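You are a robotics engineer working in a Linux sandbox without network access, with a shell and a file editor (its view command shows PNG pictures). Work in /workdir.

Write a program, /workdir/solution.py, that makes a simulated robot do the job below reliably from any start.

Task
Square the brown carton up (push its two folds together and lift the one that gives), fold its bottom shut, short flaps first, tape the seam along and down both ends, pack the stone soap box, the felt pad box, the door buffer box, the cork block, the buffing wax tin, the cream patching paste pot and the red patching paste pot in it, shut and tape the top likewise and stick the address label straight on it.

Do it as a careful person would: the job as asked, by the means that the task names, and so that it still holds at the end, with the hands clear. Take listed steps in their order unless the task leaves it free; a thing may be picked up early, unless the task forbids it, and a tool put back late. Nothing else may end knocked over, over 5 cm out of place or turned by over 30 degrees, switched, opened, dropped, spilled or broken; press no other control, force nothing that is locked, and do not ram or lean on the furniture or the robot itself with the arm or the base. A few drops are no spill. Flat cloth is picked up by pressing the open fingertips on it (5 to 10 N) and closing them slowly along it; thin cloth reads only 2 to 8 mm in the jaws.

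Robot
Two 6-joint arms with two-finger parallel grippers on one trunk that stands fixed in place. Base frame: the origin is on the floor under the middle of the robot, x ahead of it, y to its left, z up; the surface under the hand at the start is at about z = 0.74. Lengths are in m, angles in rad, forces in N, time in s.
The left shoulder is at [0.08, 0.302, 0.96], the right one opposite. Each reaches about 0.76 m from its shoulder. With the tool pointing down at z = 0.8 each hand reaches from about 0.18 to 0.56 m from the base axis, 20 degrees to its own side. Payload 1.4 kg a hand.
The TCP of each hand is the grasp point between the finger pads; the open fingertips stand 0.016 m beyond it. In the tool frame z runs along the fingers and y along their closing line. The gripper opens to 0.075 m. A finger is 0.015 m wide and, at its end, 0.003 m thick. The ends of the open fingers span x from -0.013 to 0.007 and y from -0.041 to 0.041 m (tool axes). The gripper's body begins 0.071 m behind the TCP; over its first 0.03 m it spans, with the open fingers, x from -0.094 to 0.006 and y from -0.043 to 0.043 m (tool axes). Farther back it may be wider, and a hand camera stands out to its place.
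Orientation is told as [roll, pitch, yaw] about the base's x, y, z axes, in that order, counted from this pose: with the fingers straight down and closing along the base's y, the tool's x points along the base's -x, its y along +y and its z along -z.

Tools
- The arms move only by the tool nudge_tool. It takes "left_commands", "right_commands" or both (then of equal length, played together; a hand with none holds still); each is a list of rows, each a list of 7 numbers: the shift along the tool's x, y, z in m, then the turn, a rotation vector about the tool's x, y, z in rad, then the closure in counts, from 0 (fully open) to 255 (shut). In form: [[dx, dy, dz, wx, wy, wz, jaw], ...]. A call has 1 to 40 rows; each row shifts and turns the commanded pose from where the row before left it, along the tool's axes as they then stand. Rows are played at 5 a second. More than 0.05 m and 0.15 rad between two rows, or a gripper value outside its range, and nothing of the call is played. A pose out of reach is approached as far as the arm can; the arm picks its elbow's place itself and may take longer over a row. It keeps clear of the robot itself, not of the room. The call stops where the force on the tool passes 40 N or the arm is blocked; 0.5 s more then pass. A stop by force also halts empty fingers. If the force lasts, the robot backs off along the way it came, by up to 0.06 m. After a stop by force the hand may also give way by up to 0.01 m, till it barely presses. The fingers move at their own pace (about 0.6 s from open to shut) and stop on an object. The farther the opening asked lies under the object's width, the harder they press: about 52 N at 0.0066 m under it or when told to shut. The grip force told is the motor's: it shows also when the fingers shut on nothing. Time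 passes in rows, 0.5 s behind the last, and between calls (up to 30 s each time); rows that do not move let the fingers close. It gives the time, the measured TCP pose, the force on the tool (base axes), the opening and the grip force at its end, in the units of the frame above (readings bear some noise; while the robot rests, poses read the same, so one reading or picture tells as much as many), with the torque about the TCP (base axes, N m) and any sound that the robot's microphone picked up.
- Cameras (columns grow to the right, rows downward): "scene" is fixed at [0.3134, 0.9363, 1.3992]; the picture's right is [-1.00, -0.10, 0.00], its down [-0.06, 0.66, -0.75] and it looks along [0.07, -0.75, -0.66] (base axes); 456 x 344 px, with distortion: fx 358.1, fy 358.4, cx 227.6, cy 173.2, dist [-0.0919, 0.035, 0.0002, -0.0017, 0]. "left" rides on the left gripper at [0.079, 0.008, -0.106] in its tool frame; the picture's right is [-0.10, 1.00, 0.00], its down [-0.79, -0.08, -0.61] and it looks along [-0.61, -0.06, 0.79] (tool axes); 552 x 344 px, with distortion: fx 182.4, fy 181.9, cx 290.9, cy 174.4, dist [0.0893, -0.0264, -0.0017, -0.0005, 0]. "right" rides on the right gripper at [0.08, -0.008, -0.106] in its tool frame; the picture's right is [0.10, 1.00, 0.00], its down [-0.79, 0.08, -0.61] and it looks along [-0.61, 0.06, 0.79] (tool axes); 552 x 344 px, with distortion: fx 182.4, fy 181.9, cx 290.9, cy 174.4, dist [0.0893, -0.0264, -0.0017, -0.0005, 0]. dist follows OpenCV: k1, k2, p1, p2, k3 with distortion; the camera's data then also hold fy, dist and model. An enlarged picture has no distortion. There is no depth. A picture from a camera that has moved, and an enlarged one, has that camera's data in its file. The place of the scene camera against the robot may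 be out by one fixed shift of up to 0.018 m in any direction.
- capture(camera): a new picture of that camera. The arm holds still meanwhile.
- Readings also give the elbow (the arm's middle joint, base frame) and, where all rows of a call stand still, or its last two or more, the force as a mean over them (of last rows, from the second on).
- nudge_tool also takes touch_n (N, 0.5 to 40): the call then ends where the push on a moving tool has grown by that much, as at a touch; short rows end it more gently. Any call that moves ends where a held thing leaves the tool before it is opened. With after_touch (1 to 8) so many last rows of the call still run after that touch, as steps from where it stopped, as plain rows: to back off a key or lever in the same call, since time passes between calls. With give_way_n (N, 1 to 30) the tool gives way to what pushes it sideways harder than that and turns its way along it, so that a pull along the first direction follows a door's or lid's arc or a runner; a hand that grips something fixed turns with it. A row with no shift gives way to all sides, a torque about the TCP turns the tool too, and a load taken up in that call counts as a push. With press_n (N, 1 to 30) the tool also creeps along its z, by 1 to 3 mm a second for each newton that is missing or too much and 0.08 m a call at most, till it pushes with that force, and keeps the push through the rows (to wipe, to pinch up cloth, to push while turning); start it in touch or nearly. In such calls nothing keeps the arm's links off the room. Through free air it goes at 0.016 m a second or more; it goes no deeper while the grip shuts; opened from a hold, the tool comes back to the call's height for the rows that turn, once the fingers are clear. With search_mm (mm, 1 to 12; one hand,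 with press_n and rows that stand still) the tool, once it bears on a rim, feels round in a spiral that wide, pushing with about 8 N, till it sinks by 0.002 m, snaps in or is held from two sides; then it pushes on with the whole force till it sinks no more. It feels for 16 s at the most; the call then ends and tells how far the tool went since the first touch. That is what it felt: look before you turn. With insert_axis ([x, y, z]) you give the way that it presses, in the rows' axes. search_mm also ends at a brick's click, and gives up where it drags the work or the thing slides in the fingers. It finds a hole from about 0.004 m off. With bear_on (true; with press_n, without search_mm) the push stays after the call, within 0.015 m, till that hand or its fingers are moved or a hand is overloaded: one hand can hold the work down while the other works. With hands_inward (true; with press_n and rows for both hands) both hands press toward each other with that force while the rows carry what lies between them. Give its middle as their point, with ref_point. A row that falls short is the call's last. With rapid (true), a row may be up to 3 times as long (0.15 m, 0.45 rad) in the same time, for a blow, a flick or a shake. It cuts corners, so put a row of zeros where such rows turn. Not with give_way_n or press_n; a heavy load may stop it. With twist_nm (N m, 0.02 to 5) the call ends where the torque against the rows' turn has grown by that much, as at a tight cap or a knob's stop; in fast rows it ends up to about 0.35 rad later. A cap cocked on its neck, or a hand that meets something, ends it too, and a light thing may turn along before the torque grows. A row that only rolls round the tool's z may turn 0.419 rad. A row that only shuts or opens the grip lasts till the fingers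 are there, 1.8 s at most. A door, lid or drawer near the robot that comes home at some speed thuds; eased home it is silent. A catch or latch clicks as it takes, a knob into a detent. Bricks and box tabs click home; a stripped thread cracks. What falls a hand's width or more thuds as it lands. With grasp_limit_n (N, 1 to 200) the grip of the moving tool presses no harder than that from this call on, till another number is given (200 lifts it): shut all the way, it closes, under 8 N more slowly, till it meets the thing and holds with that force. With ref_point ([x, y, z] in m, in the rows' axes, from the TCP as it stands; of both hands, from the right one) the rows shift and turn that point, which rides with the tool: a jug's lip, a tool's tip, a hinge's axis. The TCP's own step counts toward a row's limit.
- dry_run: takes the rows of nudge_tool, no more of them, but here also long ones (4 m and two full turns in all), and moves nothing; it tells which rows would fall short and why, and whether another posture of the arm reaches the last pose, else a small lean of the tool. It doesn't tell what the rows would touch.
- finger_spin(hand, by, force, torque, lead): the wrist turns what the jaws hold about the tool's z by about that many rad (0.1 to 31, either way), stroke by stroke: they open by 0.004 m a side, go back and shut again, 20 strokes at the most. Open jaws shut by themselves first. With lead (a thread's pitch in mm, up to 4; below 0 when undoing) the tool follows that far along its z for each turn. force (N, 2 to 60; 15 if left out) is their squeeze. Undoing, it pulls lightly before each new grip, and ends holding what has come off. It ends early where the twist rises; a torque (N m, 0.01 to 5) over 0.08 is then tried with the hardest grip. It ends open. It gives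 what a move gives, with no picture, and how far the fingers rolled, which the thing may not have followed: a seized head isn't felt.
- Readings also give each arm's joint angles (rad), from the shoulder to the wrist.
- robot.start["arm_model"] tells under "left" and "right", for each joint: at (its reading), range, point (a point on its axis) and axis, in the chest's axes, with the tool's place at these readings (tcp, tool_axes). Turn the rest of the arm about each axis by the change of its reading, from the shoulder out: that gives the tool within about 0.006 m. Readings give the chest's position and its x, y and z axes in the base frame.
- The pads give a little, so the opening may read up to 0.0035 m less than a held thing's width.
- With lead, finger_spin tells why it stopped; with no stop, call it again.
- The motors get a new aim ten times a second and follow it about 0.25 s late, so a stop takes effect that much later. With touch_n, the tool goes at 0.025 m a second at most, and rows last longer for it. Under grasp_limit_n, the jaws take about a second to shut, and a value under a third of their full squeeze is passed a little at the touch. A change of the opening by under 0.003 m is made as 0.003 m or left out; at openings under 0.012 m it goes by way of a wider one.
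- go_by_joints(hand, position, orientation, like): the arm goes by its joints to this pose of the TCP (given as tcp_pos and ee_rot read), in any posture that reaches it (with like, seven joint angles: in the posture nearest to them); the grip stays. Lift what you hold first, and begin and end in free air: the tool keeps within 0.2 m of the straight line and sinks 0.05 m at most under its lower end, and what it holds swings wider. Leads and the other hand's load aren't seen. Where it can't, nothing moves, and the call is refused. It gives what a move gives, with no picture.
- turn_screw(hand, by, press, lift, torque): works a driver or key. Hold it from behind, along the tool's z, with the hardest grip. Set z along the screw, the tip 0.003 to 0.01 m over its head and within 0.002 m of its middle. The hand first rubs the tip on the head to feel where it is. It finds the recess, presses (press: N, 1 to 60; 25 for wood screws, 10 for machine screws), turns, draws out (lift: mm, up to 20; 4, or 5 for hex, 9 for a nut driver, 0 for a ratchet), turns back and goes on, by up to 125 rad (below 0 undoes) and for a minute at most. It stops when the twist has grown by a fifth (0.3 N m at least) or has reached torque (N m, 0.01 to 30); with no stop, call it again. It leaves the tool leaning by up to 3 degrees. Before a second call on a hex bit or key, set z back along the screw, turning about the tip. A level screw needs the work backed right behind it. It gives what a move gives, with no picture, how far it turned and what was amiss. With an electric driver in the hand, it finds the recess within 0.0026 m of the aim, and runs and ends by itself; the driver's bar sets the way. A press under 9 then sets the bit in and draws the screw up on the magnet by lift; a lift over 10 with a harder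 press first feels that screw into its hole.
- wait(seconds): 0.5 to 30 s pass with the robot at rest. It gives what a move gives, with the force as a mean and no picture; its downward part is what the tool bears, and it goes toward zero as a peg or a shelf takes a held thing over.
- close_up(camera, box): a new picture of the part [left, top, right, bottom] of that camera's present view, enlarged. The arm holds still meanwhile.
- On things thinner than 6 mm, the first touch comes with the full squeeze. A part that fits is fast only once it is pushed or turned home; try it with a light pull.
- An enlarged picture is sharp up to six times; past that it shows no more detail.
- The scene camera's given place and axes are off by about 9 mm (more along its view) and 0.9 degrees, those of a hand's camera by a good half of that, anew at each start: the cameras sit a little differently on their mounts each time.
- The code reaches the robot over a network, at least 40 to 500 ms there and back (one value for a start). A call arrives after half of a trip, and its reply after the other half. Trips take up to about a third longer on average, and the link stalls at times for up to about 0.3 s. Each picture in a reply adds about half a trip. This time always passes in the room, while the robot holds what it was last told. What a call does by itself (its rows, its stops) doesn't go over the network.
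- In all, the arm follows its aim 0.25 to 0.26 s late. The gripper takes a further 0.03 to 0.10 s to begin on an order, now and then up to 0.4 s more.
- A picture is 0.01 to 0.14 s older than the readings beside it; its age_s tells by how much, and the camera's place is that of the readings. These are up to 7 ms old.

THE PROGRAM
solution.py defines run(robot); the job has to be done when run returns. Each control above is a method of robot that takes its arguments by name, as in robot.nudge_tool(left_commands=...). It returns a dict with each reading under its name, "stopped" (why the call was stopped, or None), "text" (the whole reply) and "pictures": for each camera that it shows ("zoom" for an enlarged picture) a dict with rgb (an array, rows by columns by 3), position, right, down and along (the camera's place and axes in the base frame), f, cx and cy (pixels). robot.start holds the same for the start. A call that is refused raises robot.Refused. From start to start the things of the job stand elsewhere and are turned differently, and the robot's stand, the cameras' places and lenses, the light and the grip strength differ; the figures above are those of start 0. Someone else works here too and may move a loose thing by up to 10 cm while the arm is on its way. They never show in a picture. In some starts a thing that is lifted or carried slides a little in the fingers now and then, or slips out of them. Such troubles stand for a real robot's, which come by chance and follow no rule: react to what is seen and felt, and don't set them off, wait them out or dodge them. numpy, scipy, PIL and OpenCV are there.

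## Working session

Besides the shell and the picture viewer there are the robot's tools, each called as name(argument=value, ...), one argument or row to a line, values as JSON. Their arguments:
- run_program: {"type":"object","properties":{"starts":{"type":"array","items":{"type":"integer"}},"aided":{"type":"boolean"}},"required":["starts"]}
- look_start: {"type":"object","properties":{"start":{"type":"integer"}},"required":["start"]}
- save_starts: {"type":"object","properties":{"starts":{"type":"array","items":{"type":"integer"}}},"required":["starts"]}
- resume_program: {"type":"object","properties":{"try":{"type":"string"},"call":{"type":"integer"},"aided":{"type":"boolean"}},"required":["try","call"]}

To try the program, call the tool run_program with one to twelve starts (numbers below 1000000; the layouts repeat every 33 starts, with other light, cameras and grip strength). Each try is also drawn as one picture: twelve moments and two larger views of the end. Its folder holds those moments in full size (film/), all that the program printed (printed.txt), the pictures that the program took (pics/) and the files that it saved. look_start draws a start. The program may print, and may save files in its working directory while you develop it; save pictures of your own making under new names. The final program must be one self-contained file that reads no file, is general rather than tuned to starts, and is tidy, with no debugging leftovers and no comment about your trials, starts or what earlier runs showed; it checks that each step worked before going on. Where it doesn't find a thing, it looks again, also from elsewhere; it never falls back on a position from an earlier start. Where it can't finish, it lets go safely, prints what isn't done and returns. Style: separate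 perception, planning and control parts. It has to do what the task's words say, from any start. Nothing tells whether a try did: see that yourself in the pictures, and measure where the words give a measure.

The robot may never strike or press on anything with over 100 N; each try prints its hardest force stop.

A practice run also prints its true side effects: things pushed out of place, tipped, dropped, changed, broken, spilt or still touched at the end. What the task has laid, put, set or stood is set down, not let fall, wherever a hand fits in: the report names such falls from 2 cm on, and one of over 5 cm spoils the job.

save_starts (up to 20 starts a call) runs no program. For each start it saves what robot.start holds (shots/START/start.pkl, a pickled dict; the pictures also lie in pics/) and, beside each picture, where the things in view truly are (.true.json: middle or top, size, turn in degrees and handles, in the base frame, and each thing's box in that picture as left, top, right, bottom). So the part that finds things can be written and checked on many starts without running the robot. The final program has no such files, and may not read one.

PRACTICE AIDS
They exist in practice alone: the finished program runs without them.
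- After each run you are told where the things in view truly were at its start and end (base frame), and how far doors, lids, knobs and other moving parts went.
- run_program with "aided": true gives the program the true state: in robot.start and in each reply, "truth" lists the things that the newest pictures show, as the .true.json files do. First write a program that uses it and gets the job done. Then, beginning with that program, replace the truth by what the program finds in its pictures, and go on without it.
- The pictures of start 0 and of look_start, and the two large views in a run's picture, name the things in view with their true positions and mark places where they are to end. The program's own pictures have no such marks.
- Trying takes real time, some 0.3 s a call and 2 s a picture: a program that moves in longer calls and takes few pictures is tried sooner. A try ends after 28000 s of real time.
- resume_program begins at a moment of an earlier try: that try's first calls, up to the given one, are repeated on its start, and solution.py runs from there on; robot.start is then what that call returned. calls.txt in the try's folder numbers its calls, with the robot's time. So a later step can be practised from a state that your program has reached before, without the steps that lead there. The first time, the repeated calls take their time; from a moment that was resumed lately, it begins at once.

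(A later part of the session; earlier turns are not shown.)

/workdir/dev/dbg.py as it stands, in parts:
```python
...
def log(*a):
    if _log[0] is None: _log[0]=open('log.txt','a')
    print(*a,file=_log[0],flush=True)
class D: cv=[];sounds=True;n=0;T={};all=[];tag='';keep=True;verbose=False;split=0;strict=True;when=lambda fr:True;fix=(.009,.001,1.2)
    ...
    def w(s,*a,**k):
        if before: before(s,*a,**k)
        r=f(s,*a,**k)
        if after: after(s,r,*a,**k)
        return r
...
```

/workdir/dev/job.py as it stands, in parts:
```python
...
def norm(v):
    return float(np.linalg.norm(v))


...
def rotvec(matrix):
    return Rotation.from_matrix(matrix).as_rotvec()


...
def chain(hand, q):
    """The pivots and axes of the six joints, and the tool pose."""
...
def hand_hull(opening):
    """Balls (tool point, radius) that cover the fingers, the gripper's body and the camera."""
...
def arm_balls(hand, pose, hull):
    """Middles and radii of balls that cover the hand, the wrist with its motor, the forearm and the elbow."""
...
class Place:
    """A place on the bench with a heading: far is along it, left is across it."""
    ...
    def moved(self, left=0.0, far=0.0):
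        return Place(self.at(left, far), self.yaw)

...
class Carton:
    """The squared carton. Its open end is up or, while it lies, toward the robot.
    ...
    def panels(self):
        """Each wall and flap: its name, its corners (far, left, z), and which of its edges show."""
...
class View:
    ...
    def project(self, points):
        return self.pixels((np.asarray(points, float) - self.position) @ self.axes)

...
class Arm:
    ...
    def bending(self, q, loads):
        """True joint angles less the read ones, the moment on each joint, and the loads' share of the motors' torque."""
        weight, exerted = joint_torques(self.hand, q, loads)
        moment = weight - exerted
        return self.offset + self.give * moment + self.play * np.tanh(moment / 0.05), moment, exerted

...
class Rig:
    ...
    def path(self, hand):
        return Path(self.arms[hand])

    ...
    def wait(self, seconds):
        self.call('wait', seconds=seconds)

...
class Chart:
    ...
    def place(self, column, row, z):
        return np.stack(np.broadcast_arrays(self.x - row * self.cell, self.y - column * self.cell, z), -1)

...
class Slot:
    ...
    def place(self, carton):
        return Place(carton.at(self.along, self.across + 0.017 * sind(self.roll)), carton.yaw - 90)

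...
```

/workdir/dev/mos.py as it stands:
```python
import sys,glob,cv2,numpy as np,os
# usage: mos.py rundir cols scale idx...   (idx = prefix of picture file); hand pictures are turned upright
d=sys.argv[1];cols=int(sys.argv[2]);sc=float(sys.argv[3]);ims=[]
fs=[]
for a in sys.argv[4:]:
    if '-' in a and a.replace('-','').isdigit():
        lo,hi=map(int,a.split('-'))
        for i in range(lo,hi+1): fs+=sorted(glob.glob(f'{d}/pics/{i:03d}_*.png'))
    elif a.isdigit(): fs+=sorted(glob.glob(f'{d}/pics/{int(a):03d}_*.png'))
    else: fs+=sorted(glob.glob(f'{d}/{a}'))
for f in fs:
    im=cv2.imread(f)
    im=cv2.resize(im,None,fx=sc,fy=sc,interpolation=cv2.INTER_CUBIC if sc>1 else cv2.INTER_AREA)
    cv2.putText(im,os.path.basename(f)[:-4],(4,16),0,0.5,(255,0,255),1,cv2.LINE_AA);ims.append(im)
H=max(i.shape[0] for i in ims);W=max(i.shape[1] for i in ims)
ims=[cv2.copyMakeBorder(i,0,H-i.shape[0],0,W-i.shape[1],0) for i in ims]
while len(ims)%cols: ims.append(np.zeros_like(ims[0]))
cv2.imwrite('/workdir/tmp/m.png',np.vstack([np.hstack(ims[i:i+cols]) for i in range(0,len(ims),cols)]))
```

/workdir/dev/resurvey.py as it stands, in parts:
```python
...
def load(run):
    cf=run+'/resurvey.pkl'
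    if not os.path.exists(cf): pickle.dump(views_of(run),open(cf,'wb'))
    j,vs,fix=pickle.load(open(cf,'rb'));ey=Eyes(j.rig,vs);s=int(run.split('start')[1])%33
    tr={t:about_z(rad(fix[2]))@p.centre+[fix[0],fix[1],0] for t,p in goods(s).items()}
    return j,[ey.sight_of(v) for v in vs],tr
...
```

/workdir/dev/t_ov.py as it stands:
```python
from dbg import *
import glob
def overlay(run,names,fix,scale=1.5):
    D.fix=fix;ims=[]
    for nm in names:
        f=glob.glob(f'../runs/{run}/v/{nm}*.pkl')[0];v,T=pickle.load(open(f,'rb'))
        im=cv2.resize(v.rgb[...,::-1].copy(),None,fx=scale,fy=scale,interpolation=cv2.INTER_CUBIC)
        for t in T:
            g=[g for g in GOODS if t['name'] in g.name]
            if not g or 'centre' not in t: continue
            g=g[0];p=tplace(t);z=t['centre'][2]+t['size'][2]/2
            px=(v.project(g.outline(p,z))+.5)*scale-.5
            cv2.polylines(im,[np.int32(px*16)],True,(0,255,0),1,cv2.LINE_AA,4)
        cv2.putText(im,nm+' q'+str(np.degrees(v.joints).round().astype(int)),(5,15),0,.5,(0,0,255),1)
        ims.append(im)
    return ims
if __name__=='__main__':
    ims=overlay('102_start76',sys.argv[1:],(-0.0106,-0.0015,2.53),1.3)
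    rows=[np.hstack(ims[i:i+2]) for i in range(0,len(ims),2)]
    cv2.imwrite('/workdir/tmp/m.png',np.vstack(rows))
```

View /workdir/tmp/m.png

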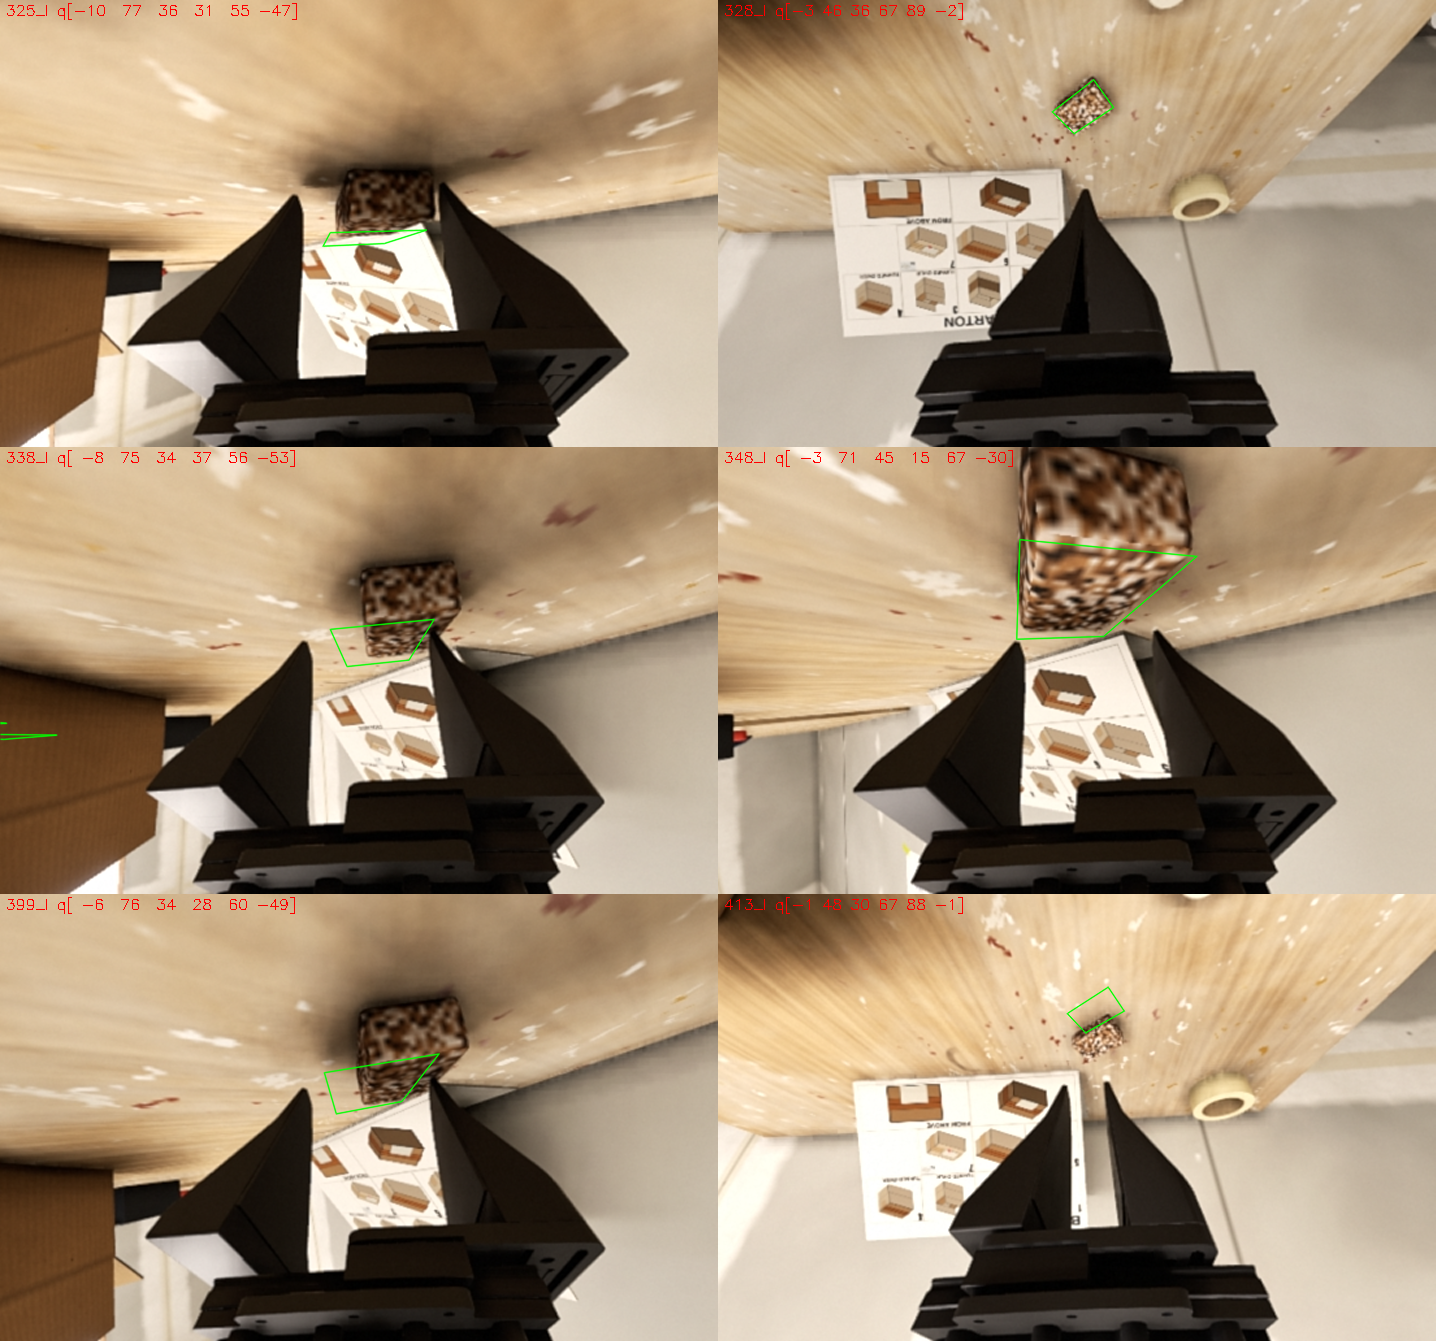

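```bash
cd /workdir/dev; cat > t.py <<'EOF'
from dbg import *
import glob
j=pickle.load(open('../runs/102_start76/ck_06.pkl','rb'))[0]
a=j.rig.arms['left'];print(np.degrees(a.offset),np.degrees(a.give),np.degrees(a.play))
for f in sorted(glob.glob('../runs/102_start76/v/*_l*.pkl')):
    n=int(os.path.basename(f)[:3])
    if not 300<n<430: continue
    v,T=pickle.load(open(f,'rb'));b,m,e=a.bending(v.joints,v.loads)
    print(os.path.basename(f)[:12],np.degrees(v.joints).round(),m.round(2),np.degrees(b).round(1),'w%.0f'%(v.opening*1e3),v.position.round(3),[t['centre'] for t in T if 'cork' in t['name']])
EOF
python3 t.py; sed -n 405,430p ../runs/102_start76/calls.txt | cut -c1-200; cat ../src/30_calibration.py | sed -n 95,198p
```

```text
[-2.2608  0.7162 -1.7436  6.1283  1.4843  1.6534] [0.     0.026  0.2607 0.147  0.042  0.1192] [ 0.      0.0008 -0.0019  0.1129  0.0306 -0.0338]
302_l_carry_ [ 35.  41.  48.  70.  71. -35.] [ 0.   11.1   5.46  0.54  0.17 -0.  ] [-2.3  1.  -0.3  6.3  1.5  1.7] w54 [0.42  0.129 1.039] [[0.72, 0.332, 0.753]]
304_lz_see_c [ 16. -26. 116.  51.  67. -33.] [0.   2.2  5.93 0.97 0.19 0.01] [-2.3  0.8 -0.2  6.4  1.5  1.7] w3 [0.227 0.299 1.069] [[0.72, 0.332, 0.753]]
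309_l_still_ [-10.  65.  47.  70.  89.  -5.] [ 0.   12.65  4.93 -0.11  0.   -0.  ] [-2.3  1.  -0.5  6.   1.5  1.7] w65 [0.427 0.399 0.904] [[0.72, 0.332, 0.753]]
318_l_carry_ [ 36.  43.  46.  72.  89. -34.] [ 0.   11.21  5.4   0.48 -0.02  0.01] [-2.3  1.  -0.3  6.3  1.5  1.6] w49 [0.423 0.144 1.055] [[0.72, 0.332, 0.753]]
320_lz_see_c [ 16. -26. 116.  51.  66. -33.] [0.   2.26 5.93 0.97 0.19 0.01] [-2.3  0.8 -0.2  6.4  1.5  1.7] w1 [0.228 0.3   1.068] [[0.72, 0.332, 0.753]]
325_l_still_ [-10.  77.  36.  31.  55. -47.] [ 0.   14.19  5.92  0.89  0.29  0.01] [-2.3  1.1 -0.2  6.4  1.5  1.6] w75 [0.589 0.456 0.78 ] [[0.708, 0.322, 0.753]]
328_l_search [-3. 46. 36. 67. 89. -2.] [ 0.   11.6   5.52  0.81  0.01 -0.  ] [-2.3  1.  -0.3  6.4  1.5  1.7] w4 [0.459 0.349 1.059] [[0.703, 0.315, 0.753]]
330_lz_see_c [ 16. -25. 116.  53.  66. -33.] [0.   2.28 5.87 0.89 0.2  0.  ] [-2.3  0.8 -0.2  6.4  1.5  1.7] w0 [0.221 0.299 1.067] [[0.703, 0.315, 0.753]]
333_lz_see_c [ -6.   2.  93.  72.  50. -77.] [0.   5.7  5.35 0.31 0.39 0.  ] [-2.3  0.9 -0.3  6.3  1.5  1.7] w0 [0.337 0.385 1.058] [[0.703, 0.315, 0.753]]
338_l_still_ [ -8.  75.  34.  37.  56. -53.] [ 0.   14.13  5.92  0.84  0.29  0.01] [-2.3  1.1 -0.2  6.4  1.5  1.6] w65 [0.596 0.446 0.806] [[0.707, 0.316, 0.753]]
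340_lz_see_c [ 16. -23. 114.  54.  66. -33.] [0.   2.55 5.85 0.87 0.2  0.  ] [-2.3  0.8 -0.2  6.4  1.5  1.7] w0 [0.227 0.298 1.072] [[0.701, 0.316, 0.753]]
343_lz_see_c [ -6.   4.  93.  73.  51. -77.] [0.   5.97 5.31 0.25 0.39 0.  ] [-2.3  0.9 -0.4  6.3  1.5  1.7] w0 [0.338 0.387 1.05 ] [[0.701, 0.316, 0.753]]
348_l_still_ [ -3.  71.  45.  15.  67. -30.] [ 0.   14.2   6.16  1.18  0.16  0.01] [-2.3  1.1 -0.1  6.4  1.5  1.6] w71 [0.605 0.389 0.801] [[0.703, 0.312, 0.753]]
350_lz_see_c [ 17. -25. 116.  51.  67. -32.] [0.   2.38 5.92 0.93 0.19 0.  ] [-2.3  0.8 -0.2  6.4  1.5  1.7] w0 [0.226 0.295 1.065] [[0.703, 0.312, 0.753]]
355_l_still_ [ -5.  76.  34.  31.  60. -46.] [ 0.   14.3   6.04  0.97  0.24  0.01] [-2.3  1.1 -0.2  6.4  1.5  1.6] w65 [0.607 0.418 0.802] [[0.714, 0.313, 0.753]]
358_l_search [ 1. 51. 36. 67. 89. -1.] [ 0.   12.11  5.54  0.67  0.01 -0.  ] [-2.3  1.  -0.3  6.3  1.5  1.7] w15 [0.468 0.323 1.025] [[0.705, 0.312, 0.753]]
360_lz_see_c [ 16. -22. 116.  56.  67. -32.] [ 0.    2.63  5.8   0.78  0.21 -0.  ] [-2.3  0.8 -0.2  6.4  1.5  1.7] w0 [0.22  0.298 1.062] [[0.705, 0.312, 0.753]]
363_lz_see_c [ -6.   5.  94.  73.  50. -77.] [ 0.    6.04  5.28  0.2   0.39 -0.  ] [-2.3  0.9 -0.4  6.3  1.5  1.7] w0 [0.336 0.386 1.044] [[0.705, 0.312, 0.753]]
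369_l_still_ [ -5.  72.  37.  32.  70. -38.] [ 0.   14.17  6.07  0.99  0.15  0.01] [-2.3  1.1 -0.2  6.4  1.5  1.6] w70 [0.587 0.417 0.827] [[0.731, 0.31, 0.753]]
372_l_search [-1. 48. 31. 69. 89. -2.] [ 0.   11.73  5.45  0.86  0.01  0.  ] [-2.3  1.  -0.3  6.4  1.5  1.7] w0 [0.467 0.334 1.064] [[0.731, 0.31, 0.753]]
374_lz_see_c [ 16. -24. 114.  55.  65. -33.] [0.   2.41 5.84 0.89 0.21 0.  ] [-2.3  0.8 -0.2  6.4  1.5  1.7] w0 [0.225 0.299 1.074] [[0.731, 0.31, 0.753]]
377_lz_see_c [ -5.   4.  92.  71.  50. -78.] [0.   5.93 5.39 0.35 0.38 0.01] [-2.3  0.9 -0.3  6.3  1.5  1.6] w0 [0.348 0.386 1.061] [[0.731, 0.31, 0.753]]
382_l_still_ [ -6.  74.  35.  28.  61. -47.] [ 0.   14.32  6.16  1.08  0.21  0.02] [-2.3  1.1 -0.1  6.4  1.5  1.6] w65 [0.621 0.427 0.822] [[0.734, 0.31, 0.753]]
386_l_still_ [ -7.  75.  36.  22.  61. -37.] [ 0.   14.4   6.17  1.12  0.21  0.01] [-2.3  1.1 -0.1  6.4  1.5  1.6] w70 [0.612 0.426 0.8  ] [[0.734, 0.31, 0.753]]
389_l_search [-1. 48. 31. 67. 89. -1.] [ 0.   11.86  5.5   0.86  0.01 -0.  ] [-2.3  1.  -0.3  6.4  1.5  1.7] w13 [0.471 0.331 1.056] [[0.734, 0.31, 0.753]]
391_lz_see_c [ 16. -24. 114.  54.  66. -32.] [0.   2.37 5.85 0.91 0.2  0.  ] [-2.3  0.8 -0.2  6.4  1.5  1.7] w0 [0.225 0.297 1.075] [[0.734, 0.31, 0.753]]
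394_lz_see_c [ -5.   3.  91.  71.  51. -77.] [0.   5.88 5.42 0.38 0.38 0.01] [-2.3  0.9 -0.3  6.3  1.5  1.6] w0 [0.348 0.386 1.064] [[0.734, 0.31, 0.753]]
399_l_still_ [ -6.  76.  34.  28.  60. -49.] [ 0.   14.37  6.1   1.03  0.23  0.02] [-2.3  1.1 -0.2  6.4  1.5  1.6] w65 [0.62  0.43  0.801] [[0.729, 0.312, 0.753]]
403_l_still_ [ -1.  75.  38.  10.  74. -19.] [ 0.   14.59  6.36  1.33  0.09  0.01] [-2.3  1.1 -0.1  6.4  1.5  1.6] w70 [0.627 0.356 0.798] [[0.746, 0.31, 0.753]]
406_l_search [ 2. 50. 30. 71. 89. -0.] [ 0.   11.94  5.41  0.75  0.01 -0.  ] [-2.3  1.  -0.3  6.4  1.5  1.7] w0 [0.465 0.311 1.051] [[0.746, 0.31, 0.753]]
410_l_still_ [ -4.  75.  38.  16.  73. -23.] [ 0.   14.48  6.26  1.24  0.11  0.01] [-2.3  1.1 -0.1  6.4  1.5  1.6] w75 [0.609 0.395 0.797] [[0.753, 0.305, 0.753]]
413_l_search [-1. 48. 30. 67. 88. -1.] [ 0.   11.85  5.5   0.88  0.02 -0.  ] [-2.3  1.  -0.3  6.4  1.5  1.7] w25 [0.473 0.332 1.058] [[0.753, 0.304, 0.753]]
415_lz_see_c [ 16. -21. 112.  55.  65. -33.] [0.   2.77 5.83 0.86 0.22 0.  ] [-2.3  0.8 -0.2  6.4  1.5  1.7] w0 [0.233 0.295 1.075] [[0.753, 0.304, 0.753]]
418_lz_see_c [ -5.   4.  90.  72.  50. -77.] [0.   6.04 5.38 0.35 0.39 0.01] [-2.3  0.9 -0.3  6.3  1.5  1.6] w0 [0.351 0.385 1.064] [[0.753, 0.304, 0.753]]
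426_l_search [-0. 52. 25. 69. 89. -1.] [ 0.   12.14  5.43  0.87  0.01 -0.  ] [-2.3  1.  -0.3  6.4  1.5  1.7] w0 [0.48  0.329 1.05 ] [[0.707, 0.299, 0.753]]
429_l_search [ 11.  47.  35.  64. 100. -27.] [ 0.   11.82  5.6   0.85 -0.13  0.03] [-2.3  1.  -0.3  6.4  1.4  1.6] w0 [0.487 0.307 1.067] [[0.707, 0.299, 0.753]]
405 990.3 s nudge_tool
406 990.5 s capture
407 993.5 s nudge_tool
408 994.7 s nudge_tool
409 995.9 s nudge_tool
410 996.2 s capture
411 998.1 s nudge_tool
412 1000.5 s nudge_tool
413 1000.8 s capture
414 1003.9 s nudge_tool
415 1004.1 s close_up
416 1004.6 s close_up
417 1007.9 s nudge_tool
418 1008.1 s close_up
419 1008.6 s close_up
420 1014.5 s nudge_tool
421 1015.7 s nudge_tool
422 1016.9 s nudge_tool
423 1023.1 s nudge_tool
424 1026.2 s nudge_tool
425 1029.9 s nudge_tool
426 1030.2 s capture
427 1032.0 s nudge_tool
428 1034.0 s nudge_tool
429 1034.3 s capture
430 1039.1 s nudge_tool
        end = rows <= rows.min() + 3
        if rows.min() > 2 and np.ptp(columns[end]) < 22 and np.ptp(columns[rows <= rows.min() + 15]) < 34:
            found.append((mark, view.local_rays([left + columns[end].mean(), top + rows.min()])[0]))
    return found


class Calibration:
    """Finds how the arms truly stand: pictures taken from many postures have to agree on the bench's grain."""

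    # For each arm: joint offsets, give under load, play, and the camera's shift and turn on its mount.
    SPREAD = np.concatenate([rad([3.0] * 6), rad([0.01, 0.03, 0.15, 0.12, 0.3, 0.06]), rad([0.01] + [0.1] * 5),
                             [0.007, 0.003, 0.008], rad([0.6] * 3)])
    POSTURE_SPREAD = rad(0.15)

    def __init__(self, arms):
        self.arms = arms
        self.views, self.grains, self.pairs, self.marks = [], [], [], []
        self.moved = np.zeros(48)

    def add(self, view):
        self.views.append(view)
        self.grains.append(Grain(view))

    def add_fingers(self, view):
        ends = finger_ends(view)
        self.marks += [(view.camera, mark, ray) for mark, ray in ends]
        return len(ends)

    def camera(self, view, own):
        """A picture's camera pose, and its motion (shift at the origin, turn) for each unknown that bears on it."""
        arm = self.arms[view.camera]
        weight, exerted = joint_torques(arm.hand, view.joints, view.loads)
        pivots, joint_axes, (tcp, axes) = chain(arm.hand, view.joints + arm.bending(view.joints, view.loads)[0] + own)
        position = tcp + axes @ arm.mount[0]
        joints = np.vstack([np.cross(pivots, joint_axes).T, joint_axes.T])
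        mount = np.block([[axes, np.cross(position, axes.T).T], [np.zeros((3, 3)), axes]])
        moment = weight - exerted
        motion = np.hstack([joints, joints * moment, joints * np.tanh(moment / 0.05), mount, joints])
        return position, axes @ arm.mount[1], motion

    @staticmethod
    def on_bench(camera, rays):
        position, axes, motion = camera
        rays = rays @ axes.T
        rays = rays / rays[:, 2:]
        points = position + rays * (BENCH - position[2])
        shifts = motion[None, :3] + np.cross(motion[3:].T[None], points[:, None]).transpose(0, 2, 1)
        return points[:, :2], shifts[:, :2] - rays[:, :2, None] * shifts[:, 2:]

    def solve(self):
        """Sets the arms' models. Returns the usual gap left between two pictures of one spot."""
        own = np.zeros((len(self.views), 6))
        for within, rounds in ((0.09, 10), (0.005, 5), (0.003, 4)):
            pairs = [(i, j, self.grains[i].shared_with(self.grains[j], within))
                     for i, j in itertools.combinations(range(len(self.views)), 2)]
            self.pairs = [(i, j, *shared) for i, j, shared in pairs if shared]
            if not self.pairs:
                return np.inf
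            gap = self.adjust(own, within / 3, rounds)
        return gap

    def adjust(self, own, first_gap, rounds):
        count = len(self.views)
        spread = np.concatenate([self.SPREAD, self.SPREAD, np.full(6 * count, self.POSTURE_SPREAD)])
        columns = [np.r_[24 * HANDS.index(view.camera) + np.arange(24), 48 + 6 * i + np.arange(6)]
                   for i, view in enumerate(self.views)]
        for step in range(rounds):
            normal = np.diag(1 / spread ** 2)
            pull = np.concatenate([self.moved, own.ravel()]) / spread ** 2
            cameras = [self.camera(view, own[i]) for i, view in enumerate(self.views)]
            gaps = []
            for i, j, rays_i, rays_j in self.pairs:
                (a, motion_a), (b, motion_b) = self.on_bench(cameras[i], rays_i), self.on_bench(cameras[j], rays_j)
                gaps.append(np.linalg.norm(a - b, axis=1))
                scale = max(0.0006, first_gap * 0.55 ** step)
                trust = 1 / (0.0012 * (1 + (gaps[-1] / scale) ** 2)) * min(1.0, 0.004 / scale)
                rows = (np.concatenate([motion_a, -motion_b], 2) * trust[:, None, None]).reshape(-1, 60)
                used = np.concatenate([columns[i], columns[j]])
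                np.add.at(normal, np.ix_(used, used), rows.T @ rows)
                np.add.at(pull, used, rows.T @ ((a - b) * trust[:, None]).ravel())
            for hand, mark, ray in self.marks:
                position, axes = self.arms[hand].mount
                way = unit(axes @ ray)
                across = np.eye(3) - np.outer(way, way)
                gap = across @ (position - mark)
                rows = np.hstack([across, np.cross(np.eye(3), way).T * (way @ (mark - position))])
                trust = 1 / (0.0003 ** 2 * (1 + (scale < 0.003) * (norm(gap) / 0.001) ** 2))
                used = 24 * HANDS.index(hand) + np.arange(18, 24)
                normal[np.ix_(used, used)] += trust * rows.T @ rows
                pull[used] += trust * rows.T @ gap
            change = -np.linalg.solve(normal, pull)
            self.moved += change[:48]
            own += change[48:].reshape(-1, 6)
            for hand, part in zip(HANDS, change[:48].reshape(2, 24)):
                arm = self.arms[hand]
                arm.offset, arm.give, arm.play = arm.offset + part[:6], arm.give + part[6:12], arm.play + part[12:18]
                arm.mount = arm.mount[0] + part[18:21], turned(part[21:]) @ arm.mount[1]
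        for i, view in enumerate(self.views):
            view.position, view.axes = self.camera(view, own[i])[:2]
            shift, turn = self.arms[view.camera].mount
            view.tool = view.position - view.axes @ turn.T @ shift, view.axes @ turn.T
        return float(np.median(np.concatenate(gaps)))
```

```bash
cd /workdir/dev; cat > t.py <<'EOF'
from t_ov import *
j=pickle.load(open('../runs/102_start76/ck_06.pkl','rb'))[0]
names=['350_l','360_l','328_l','389_l','413_l','426_l']
ims=overlay('102_start76',names,(-0.0106,-0.0015,2.53),1.0)
c=Carton(Place((.456,.031),23.6),'top',False,left=-51,right=-51)
out=[]
for im,nm in zip(ims,names):
    v,T=pickle.load(open(glob.glob(f'../runs/102_start76/v/{nm}*.pkl')[0],'rb'))
    P=c.place
    for n,cs,e in c.panels():
        px=v.project(np.array([P.at(l,f,z) for f,l,z in cs]));cv2.polylines(im,[np.int32(px)],True,(255,0,0),1,cv2.LINE_AA)
    B=j.board.place.moved(0,-.095);h=BOARD_LENGTH/2
    px=v.project(np.array([B.at(-h,0),B.at(h,0),B.at(h,BOARD_LEAN,BOARD_TOP),B.at(-h,BOARD_LEAN,BOARD_TOP)]));cv2.polylines(im,[np.int32(px)],True,(255,0,255),1,cv2.LINE_AA)
    out.append(cv2.resize(im,(620,386)))
cv2.imwrite('/workdir/tmp/m.png',np.vstack([np.hstack(out[i:i+2]) for i in (0,2,4)]))
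EOF
python3 t.py; ls ../runs/102_start76/pics | sed -n '1,3p'; ls ../runs/102_start76/pics | grep -c . ; cat ../runs/102_start76/pics/$(ls ../runs/102_start76/pics | grep json | tail -12 | head -1) | head -c 900
```

```text
000_left.json
000_left.png
000_right.json
286
{"position": [0.3707, 0.384, 1.068], "right": [0.9703, 0.1827, 0.1588], "down": [-0.1188, -0.2123, 0.97], "along": [0.211, -0.9599, -0.1843], "f": 258.4, "cx": 271.7, "cy": 233.6, "age_s": 0.02}
```

View /workdir/tmp/m.png

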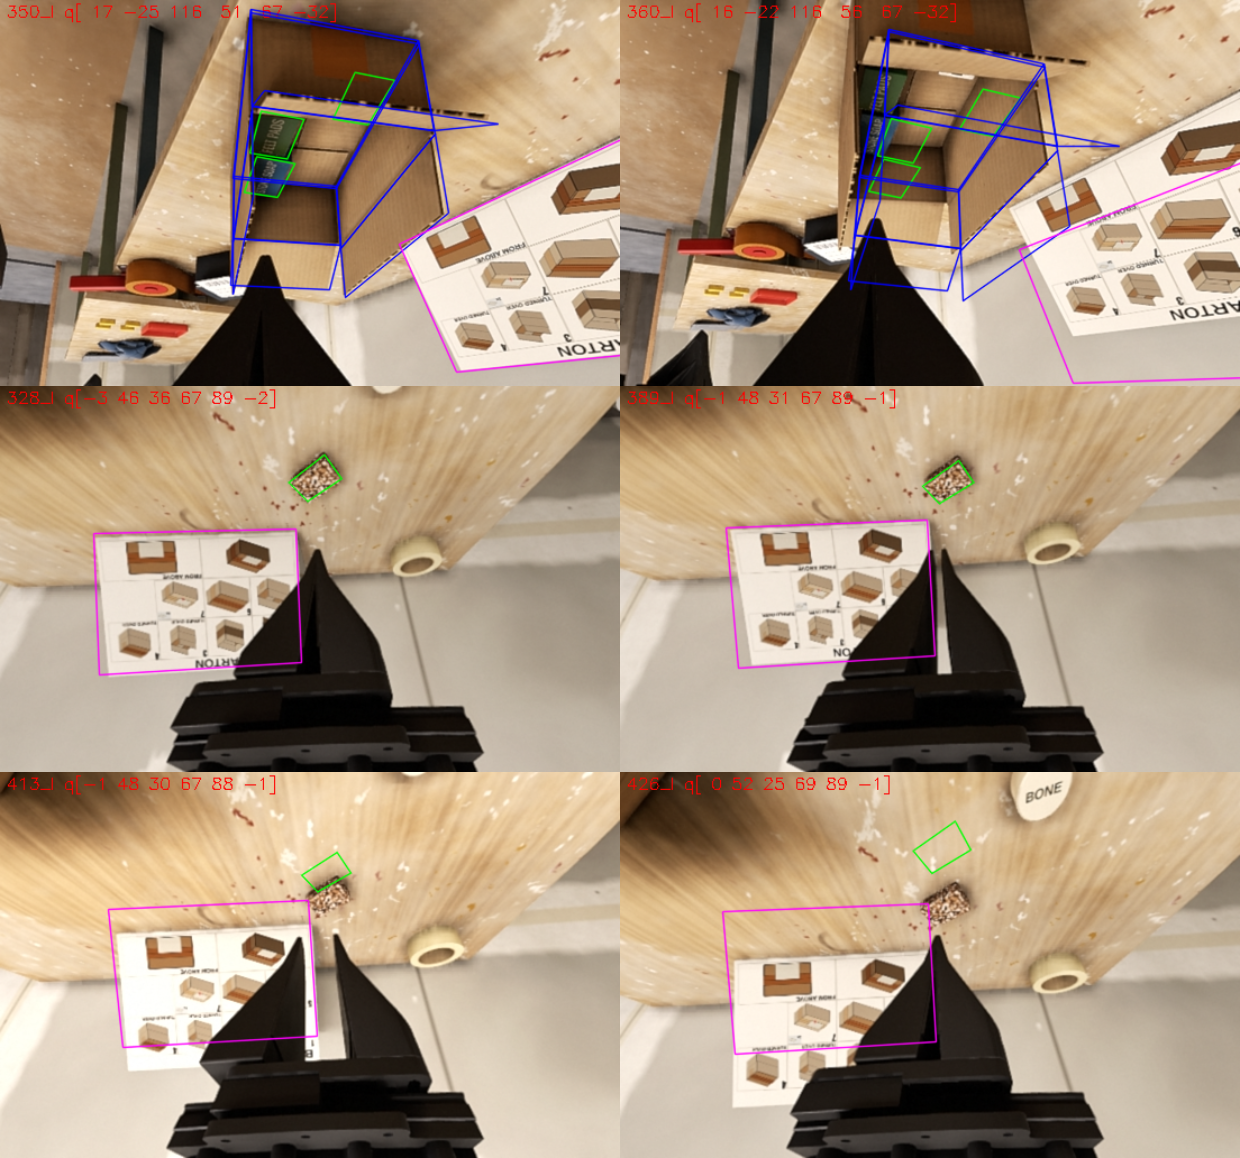

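```bash
cd /workdir/dev; cat > t.py <<'EOF'
from dbg import *
import glob
for a,b in((304,305),(320,321),(330,331),(340,341),(350,351),(360,361),(374,375),(415,416),(363,364)):
    v=pickle.load(open(glob.glob(f'../runs/102_start76/v/{a}_l*.pkl')[0],'rb'))[0];w=pickle.load(open(glob.glob(f'../runs/102_start76/v/{b}_r*.pkl')[0],'rb'))[0]
    m=arm_balls('left',v.tool,hand_hull(v.opening))[0]
    print(a,((w.other_arm[0]-m)[[0,3,-1]]*1e3).round())
EOF
python3 t.py; cd ../runs/102_start76; ls pics | grep json | sed -n '100,143p' | while read f; do echo -n "$f "; python3 -c "import json;d=json.load(open('pics/$f'));print(d['position'],d['along'],d['age_s'])"; done
```

```text
304 [[0. 0. 0.]
 [0. 0. 0.]
 [0. 0. 0.]]
320 [[0. 0. 0.]
 [0. 0. 0.]
 [0. 0. 0.]]
330 [[0. 0. 0.]
 [0. 0. 0.]
 [0. 0. 0.]]
340 [[0. 0. 0.]
 [0. 0. 0.]
 [0. 0. 0.]]
350 [[0. 0. 0.]
 [0. 0. 0.]
 [0. 0. 0.]]
360 [[0. 0. 0.]
 [0. 0. 0.]
 [0. 0. 0.]]
374 [[0. 0. 0.]
 [0. 0. 0.]
 [0. 0. 0.]]
415 [[0. 0. 0.]
 [0. 0. 0.]
 [0. 0. 0.]]
363 [[0. 0. 0.]
 [0. 0. 0.]
 [0. 0. 0.]]
386_zoom.json [0.2251, -0.3175, 1.0672] [0.535, 0.8033, -0.2617] 0.026
388_zoom.json [0.3567, 0.3868, 1.0514] [0.2077, -0.9566, -0.2044] 0.022
389_zoom.json [0.342, -0.4112, 1.0606] [0.2263, 0.9458, -0.2331] 0.036
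393_left.json [0.6219, 0.3727, 0.8128] [0.8098, -0.5866, -0.0067] 0.023
395_zoom.json [0.2363, 0.2906, 1.0666] [0.5148, -0.8412, -0.1656] 0.021
396_zoom.json [0.2251, -0.3179, 1.0666] [0.5341, 0.8038, -0.262] 0.035
400_left.json [0.6262, 0.4056, 0.8134] [0.6495, -0.753, -0.1062] 0.02
403_left.json [0.4724, 0.3047, 1.0284] [0.8909, -0.0954, -0.444] 0.043
405_zoom.json [0.2302, 0.2952, 1.0616] [0.4905, -0.835, -0.2493] 0.021
406_zoom.json [0.2262, -0.3182, 1.0669] [0.5366, 0.7989, -0.2717] 0.032
408_zoom.json [0.3547, 0.3852, 1.0452] [0.1996, -0.9583, -0.2043] 0.048
409_zoom.json [0.3422, -0.4106, 1.0612] [0.2297, 0.945, -0.2331] 0.029
414_left.json [0.6038, 0.4027, 0.838] [0.7749, -0.6025, -0.1909] 0.033
418_left.json [0.4724, 0.3165, 1.0682] [0.9427, -0.0781, -0.3245] 0.05
420_zoom.json [0.2353, 0.295, 1.0752] [0.4997, -0.8473, -0.1799] 0.024
421_zoom.json [0.2227, -0.3176, 1.066] [0.5422, 0.7911, -0.2832] 0.035
423_zoom.json [0.367, 0.3848, 1.0639] [0.2047, -0.9587, -0.1976] 0.048
424_zoom.json [0.3392, -0.4123, 1.06] [0.2366, 0.9407, -0.2433] 0.039
428_left.json [0.6397, 0.414, 0.8361] [0.6633, -0.745, -0.0703] 0.019
432_left.json [0.6304, 0.412, 0.8121] [0.7515, -0.6595, -0.0175] 0.035
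435_left.json [0.4782, 0.3137, 1.0682] [0.9525, -0.0765, -0.295] 0.04
437_zoom.json [0.2339, 0.2942, 1.0759] [0.5112, -0.8421, -0.1723] 0.039
438_zoom.json [0.2231, -0.3181, 1.0661] [0.5402, 0.7921, -0.2845] 0.043
440_zoom.json [0.3671, 0.3844, 1.0673] [0.2202, -0.9559, -0.194] 0.043
441_zoom.json [0.3391, -0.4123, 1.059] [0.2335, 0.9409, -0.2454] 0.038
445_left.json [0.6371, 0.4173, 0.8124] [0.632, -0.7693, -0.0927] 0.035
450_left.json [0.6395, 0.3366, 0.8098] [0.8933, -0.4429, 0.0764] 0.04
453_left.json [0.4703, 0.2929, 1.0551] [0.9146, -0.1085, -0.3897] 0.03
457_left.json [0.6259, 0.378, 0.8094] [0.8933, -0.4495, 0.0009] 0.044
460_left.json [0.4776, 0.314, 1.0592] [0.9405, -0.0859, -0.3287] 0.027
462_zoom.json [0.2406, 0.2925, 1.0774] [0.5, -0.8459, -0.1858] 0.04
463_zoom.json [0.2213, -0.3178, 1.0655] [0.542, 0.7908, -0.2844] 0.034
465_zoom.json [0.3707, 0.384, 1.068] [0.211, -0.9599, -0.1843] 0.02
466_zoom.json [0.3382, -0.4121, 1.0607] [0.2376, 0.9399, -0.2451] 0.025
473_left.json [0.4845, 0.3111, 1.0561] [0.9446, -0.08, -0.3184] 0.024
477_left.json [0.4922, 0.2915, 1.0719] [0.8405, -0.3482, -0.415] 0.031
479_left.json [0.4802, 0.3362, 1.0644] [0.9019, 0.2216, -0.3708] 0.043
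481_left.json [0.2517, 0.3581, 1.0549] [0.9335, 0.1527, -0.3243] 0.022
483_left.json [0.4612, 0.3945, 1.0573] [0.9446, 0.1107, -0.3089] 0.02
485_left.json [0.4491, 0.1714, 1.0752] [0.874, -0.3941, -0.2845] 0.039
487_left.json [0.2496, 0.18, 1.0573] [0.7502, -0.5899, -0.2986] 0.023
489_left.json [0.2341, 0.3768, 1.103] [0.7302, 0.1614, -0.6639] 0.037
491_left.json [0.3482, -0.0057, 1.0584] [0.5801, -0.7514, -0.3147] 0.045
492_scene.json [0.3184, -0.6631, 1.506] [0.1962, 0.6766, -0.7097] 0.046
```

```bash
cd /workdir; cat > solution.py <<'EOF'
import sys; sys.path.insert(0,'/workdir/dev')
from dbg import *
def run(robot):
    def pr(t,r): log(t,r.get('clock'),r.get('left_joint angles'),r.get('left_wrist_force'),r.get('left_moment'),r.get('left_gripper_width'),r.get('left_grasp_force'),r.get('stopped'))
    pr('start',robot.start)
    for i in range(6):
        r=robot.capture(camera='left');pr('cap',r);cv2.imwrite(f'p{i}.png',r['pictures']['left']['rgb'][...,::-1]);log(r['pictures']['left'].get('age_s'),r['pictures']['left']['along'])
        if i in(2,3): pr('wait',robot.wait(seconds=2))
    log(r['text'][:1500])
EOF
```

```text
(no output)
```

resume_program(
  try="102_start76",
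  call=425,
)

```text
start 76: the program ran to its end; ended at 1036 s after 8 calls; force stops 2, the hardest at 40 N; side effects: none; picture: runs/108_start76/film.png
truly, at the start (base frame, m): brown carton middle [0.447, 0.146, 0.742], turned -86.0 degrees; stone soap box middle [0.539, 0.503, 0.754], turned 157.0 degrees; brown carton inside top [0.403, 0.143, 0.818], turned -86.0 degrees; felt pad box middle [0.513, 0.591, 0.756], turned -93.0 degrees; door buffer box middle [0.496, 0.377, 0.752], turned 171.0 degrees; cork block middle [0.696, 0.24, 0.753], turned 18.0 degrees; buffing wax tin middle [0.405, 0.355, 0.755], turned 99.0 degrees; patching paste pot middle [0.569, 0.398, 0.76], turned 101.0 degrees; patching paste pot middle [0.402, 0.431, 0.76], turned 163.0 degrees; address label middle [0.541, -0.383, 0.815], turned -128.0 degrees; brown carton back bottom flap middle [0.37, -0.01, 0.751], turned to 0.0 degrees (shut 90.0, open 0.0); brown carton front bottom flap middle [0.359, 0.139, 0.742], turned to 0.0 degrees (shut 90.0, open 0.0); brown carton left bottom flap middle [0.36, 0.175, 0.748], turned to 0.0 degrees (shut 90.0, open 0.0); brown carton back wall middle [0.459, -0.003, 0.751], turned to 178.0 degrees (shut 90.0, open 0.0); brown carton left wall middle [0.445, 0.181, 0.748], turned to 2.0 degrees (shut 90.0, open 0.0); brown carton back top flap middle [0.547, 0.003, 0.751], turned to 0.0 degrees (shut 90.0, open 0.0)
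truly, at the end (base frame, m): brown carton middle [0.538, 0.041, 0.792], turned -69.0 degrees; door buffer box middle [0.476, 0.091, 0.76], turned 109.0 degrees; cork block middle [0.707, 0.299, 0.753], turned 29.0 degrees; patching paste pot middle [0.566, 0.398, 0.76], turned 101.0 degrees; patching paste pot middle [0.402, 0.431, 0.76], turned 163.0 degrees; address label middle [0.541, -0.383, 0.815], turned -128.0 degrees; brown carton left top flap middle [0.416, 0.143, 0.862], turned to -52.3 degrees (shut 90.0, open 0.0); brown carton front top flap middle [0.537, 0.041, 0.881], turned to 1.0 degrees (shut 90.0, open 0.0); brown carton left wall middle [0.428, 0.116, 0.792], turned to 87.4 degrees (shut 90.0, open 0.0); red tape gun middle [0.39, -0.545, 0.769], turned 28.0 degrees; brown carton right top flap middle [0.518, -0.121, 0.864], turned to -50.1 degrees (shut 90.0, open 0.0); brown carton left bottom flap middle [0.443, 0.08, 0.746], turned to 89.9 degrees (shut 90.0, open 0.0); label feeder middle [0.561, -0.399, 0.777], turned -128.0 degrees; brown carton front bottom flap middle [0.502, 0.028, 0.742], turned to 90.2 degrees (shut 90.0, open 0.0); brown carton back top flap middle [0.397, -0.019, 0.881], turned to 1.0 degrees (shut 90.0, open 0.0); brown carton right wall middle [0.507, -0.094, 0.792], turned to 87.4 degrees (shut 90.0, open 0.0)
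truly, parts that move: brown carton back bottom flap turns from 90 (shut) to 0 (open) degrees: 0 at the start, -3.1 to 90.4 on the way, 90.1 at the end; brown carton front bottom flap turns from 90 (shut) to 0 (open) degrees: 0 at the start, -2.9 to 90.4 on the way, 90.2 at the end; brown carton left bottom flap turns from 90 (shut) to 0 (open) degrees: 0 at the start, 0 to 151.8 on the way, 89.9 at the end; brown carton back wall turns from 90 (shut) to 0 (open) degrees: 178 at the start, 45 to 178 on the way, 92.6 at the end; brown carton left wall turns from 90 (shut) to 0 (open) degrees: 2 at the start, 2 to 135 on the way, 87.4 at the end; brown carton back top flap turns from 90 (shut) to 0 (open) degrees: 0 at the start, -0.1 to 2 on the way, 1 at the end; brown carton left top flap turns from 90 (shut) to 0 (open) degrees: 0 at the start, -90.2 to 0 on the way, -52.3 at the end; brown carton front top flap turns from 90 (shut) to 0 (open) degrees: 0 at the start, 0 to 3.6 on the way, 1 at the end
```

```bash
cd /workdir; cat runs/108_start76/log.txt | cut -c1-220; python3 dev/mos.py runs/108_start76 3 0.7 'p?.png'
```

```text
start 1029.9 [-0.007, 0.909, 0.0, 0.44, 1.206, 1.546, -0.009] [-9.4, 0.3, -3.2] [-0.09, -0.09, 0.0] 0.0 39.1 None
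cap None None None None None None None
0.047 [ 0.9445 -0.0798 -0.3187]
cap None None None None None None None
0.023 [ 0.9509 -0.0798 -0.2988]
cap None None None None None None None
0.032 [ 0.9436 -0.0801 -0.3212]
wait 1032.0 [-0.009, 0.956, 0.0, 0.517, 1.21, 1.546, -0.014] [7.0, -0.3, -0.5] [-0.01, 0.08, 0.05] 0.0029 0.8 stopped (left hand): the force on the tool passed its limit at 40 N (the readings are from after the stop); th
cap None None None None None None None
0.026 [ 0.9035 -0.0802 -0.4209]
wait 1035.2 [-0.009, 0.942, 0.0, 0.511, 1.197, 1.546, -0.014] [10.3, 0.5, 2.7] [-0.01, 0.1, 0.03] 0.0 0.0 None
cap None None None None None None None
0.032 [ 0.9088 -0.08   -0.4096]
cap None None None None None None None
0.021 [ 0.9088 -0.08   -0.4096]
taken
```

View /workdir/tmp/m.png

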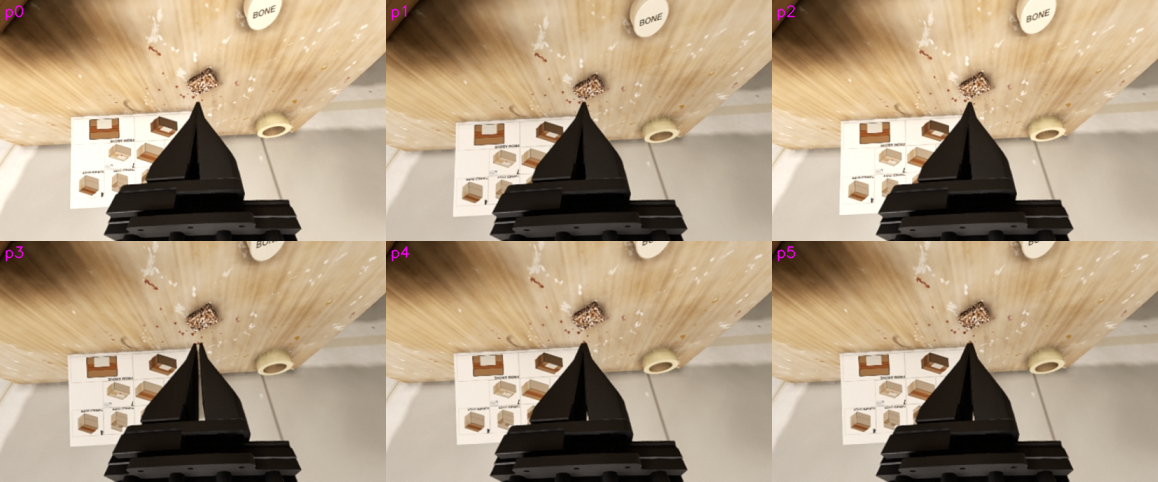

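```bash
cd /workdir/dev; cat > t.py <<'EOF'
from dbg import *
import glob
for run in sys.argv[1:]:
    fs=sorted(glob.glob(f'../runs/{run}/v/*.pkl'));js=sorted(glob.glob(f'../runs/{run}/pics/*.json'))[-len(fs):]
    ref={};out=[]
    for f,jf in zip(fs,js):
        v=pickle.load(open(f,'rb'))[0];d=json.load(open(jf))
        if v.camera=='scene': continue
        p,R=chain(v.camera,v.joints)[2];A=np.array([d['right'],d['down'],d['along']]).T
        M=R.T@A;ref.setdefault(v.camera,[]).append((os.path.basename(f)[:6],M))
    for h,L in ref.items():
        M0=Rotation.from_matrix(np.array([m for _,m in L])).mean().as_matrix()
        e=[(n,np.degrees(norm(rotvec(M0.T@m)))) for n,m in L]
        out.append(f'{h} n={len(e)} med {np.median([x for _,x in e]):.2f} '+' '.join(f'{n}{x:.1f}' for n,x in e if x>.35))
    print(run,*out,sep='\n   ')
EOF
python3 t.py 102_start76 102_start75 102_start78 099_start70 099_start71 099_start72
```

```text
102_start76
   right n=37 med 0.15 052_r_0.5 130_rz0.4 168_rz0.5 196_r_0.5 271_rz0.6 334_rz0.8 344_rz0.6 364_rz0.6 378_rz0.9 395_rz0.8
   left n=67 med 0.25 068_l_0.5 071_l_0.5 302_l_0.4 318_l_0.6 325_l_0.4 333_lz0.6 340_lz0.6 343_lz0.5 348_l_0.4 358_l_0.7 360_lz0.6 363_lz0.5 377_lz0.5 389_l_1.8 394_lz0.4 399_l_0.8 410_l_0.5 413_l_1.2 429_l_0.4 435_l_1.0 443_l_1.1
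102_start75
   right n=40 med 0.09 249_rz0.6 281_rz0.4
   left n=51 med 0.08 
102_start78
   right n=18 med 0.17 083_r_0.4
   left n=15 med 0.09 
099_start70
   right n=37 med 0.11 
   left n=44 med 0.13 
099_start71
   right n=38 med 0.10 081_r_0.5 086_r_0.4 242_rz0.4 406_r_0.4
   left n=45 med 0.14 135_lz0.4
099_start72
   right n=42 med 0.11 170_r_0.4 245_rz0.4 378_rz0.4 503_rz0.5 533_r_0.4 552_rz0.4
   left n=49 med 0.11 
```

```bash
cd /workdir; cat > solution.py <<'EOF'
import sys; sys.path.insert(0,'/workdir/dev')
from dbg import *
def run(robot):
    def pr(t,r): log(t,r.get('clock'),r.get('left_joint angles'),r.get('left_wrist_force'),r.get('left_moment'),r.get('left_gripper_width'),r.get('left_grasp_force'),(r.get('stopped') or '')[:60])
    def caps(n):
        for i in range(n):
            p=robot.capture(camera='left')['pictures']['left'];im=p['rgb'].astype(float)
            col=im[100:260,150:200,2].mean(1);e=100+np.argmax(col[3:]-col[:-3])
            log('   age',p['age_s'],'read pitch %.1f'%np.degrees(np.arcsin(p['along'][2])),'z',p['position'][2],'edge',e)
    caps(10)
    for k in range(3):
        pr('nudge',robot.nudge_tool(left_commands=[[0,0,0,0,0,0,255]]));caps(2)
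    pr('back',robot.nudge_tool(left_commands=[[0,0,-.02,0,0,0,255]]*2));caps(4)
EOF
```

```text
(no output)
```

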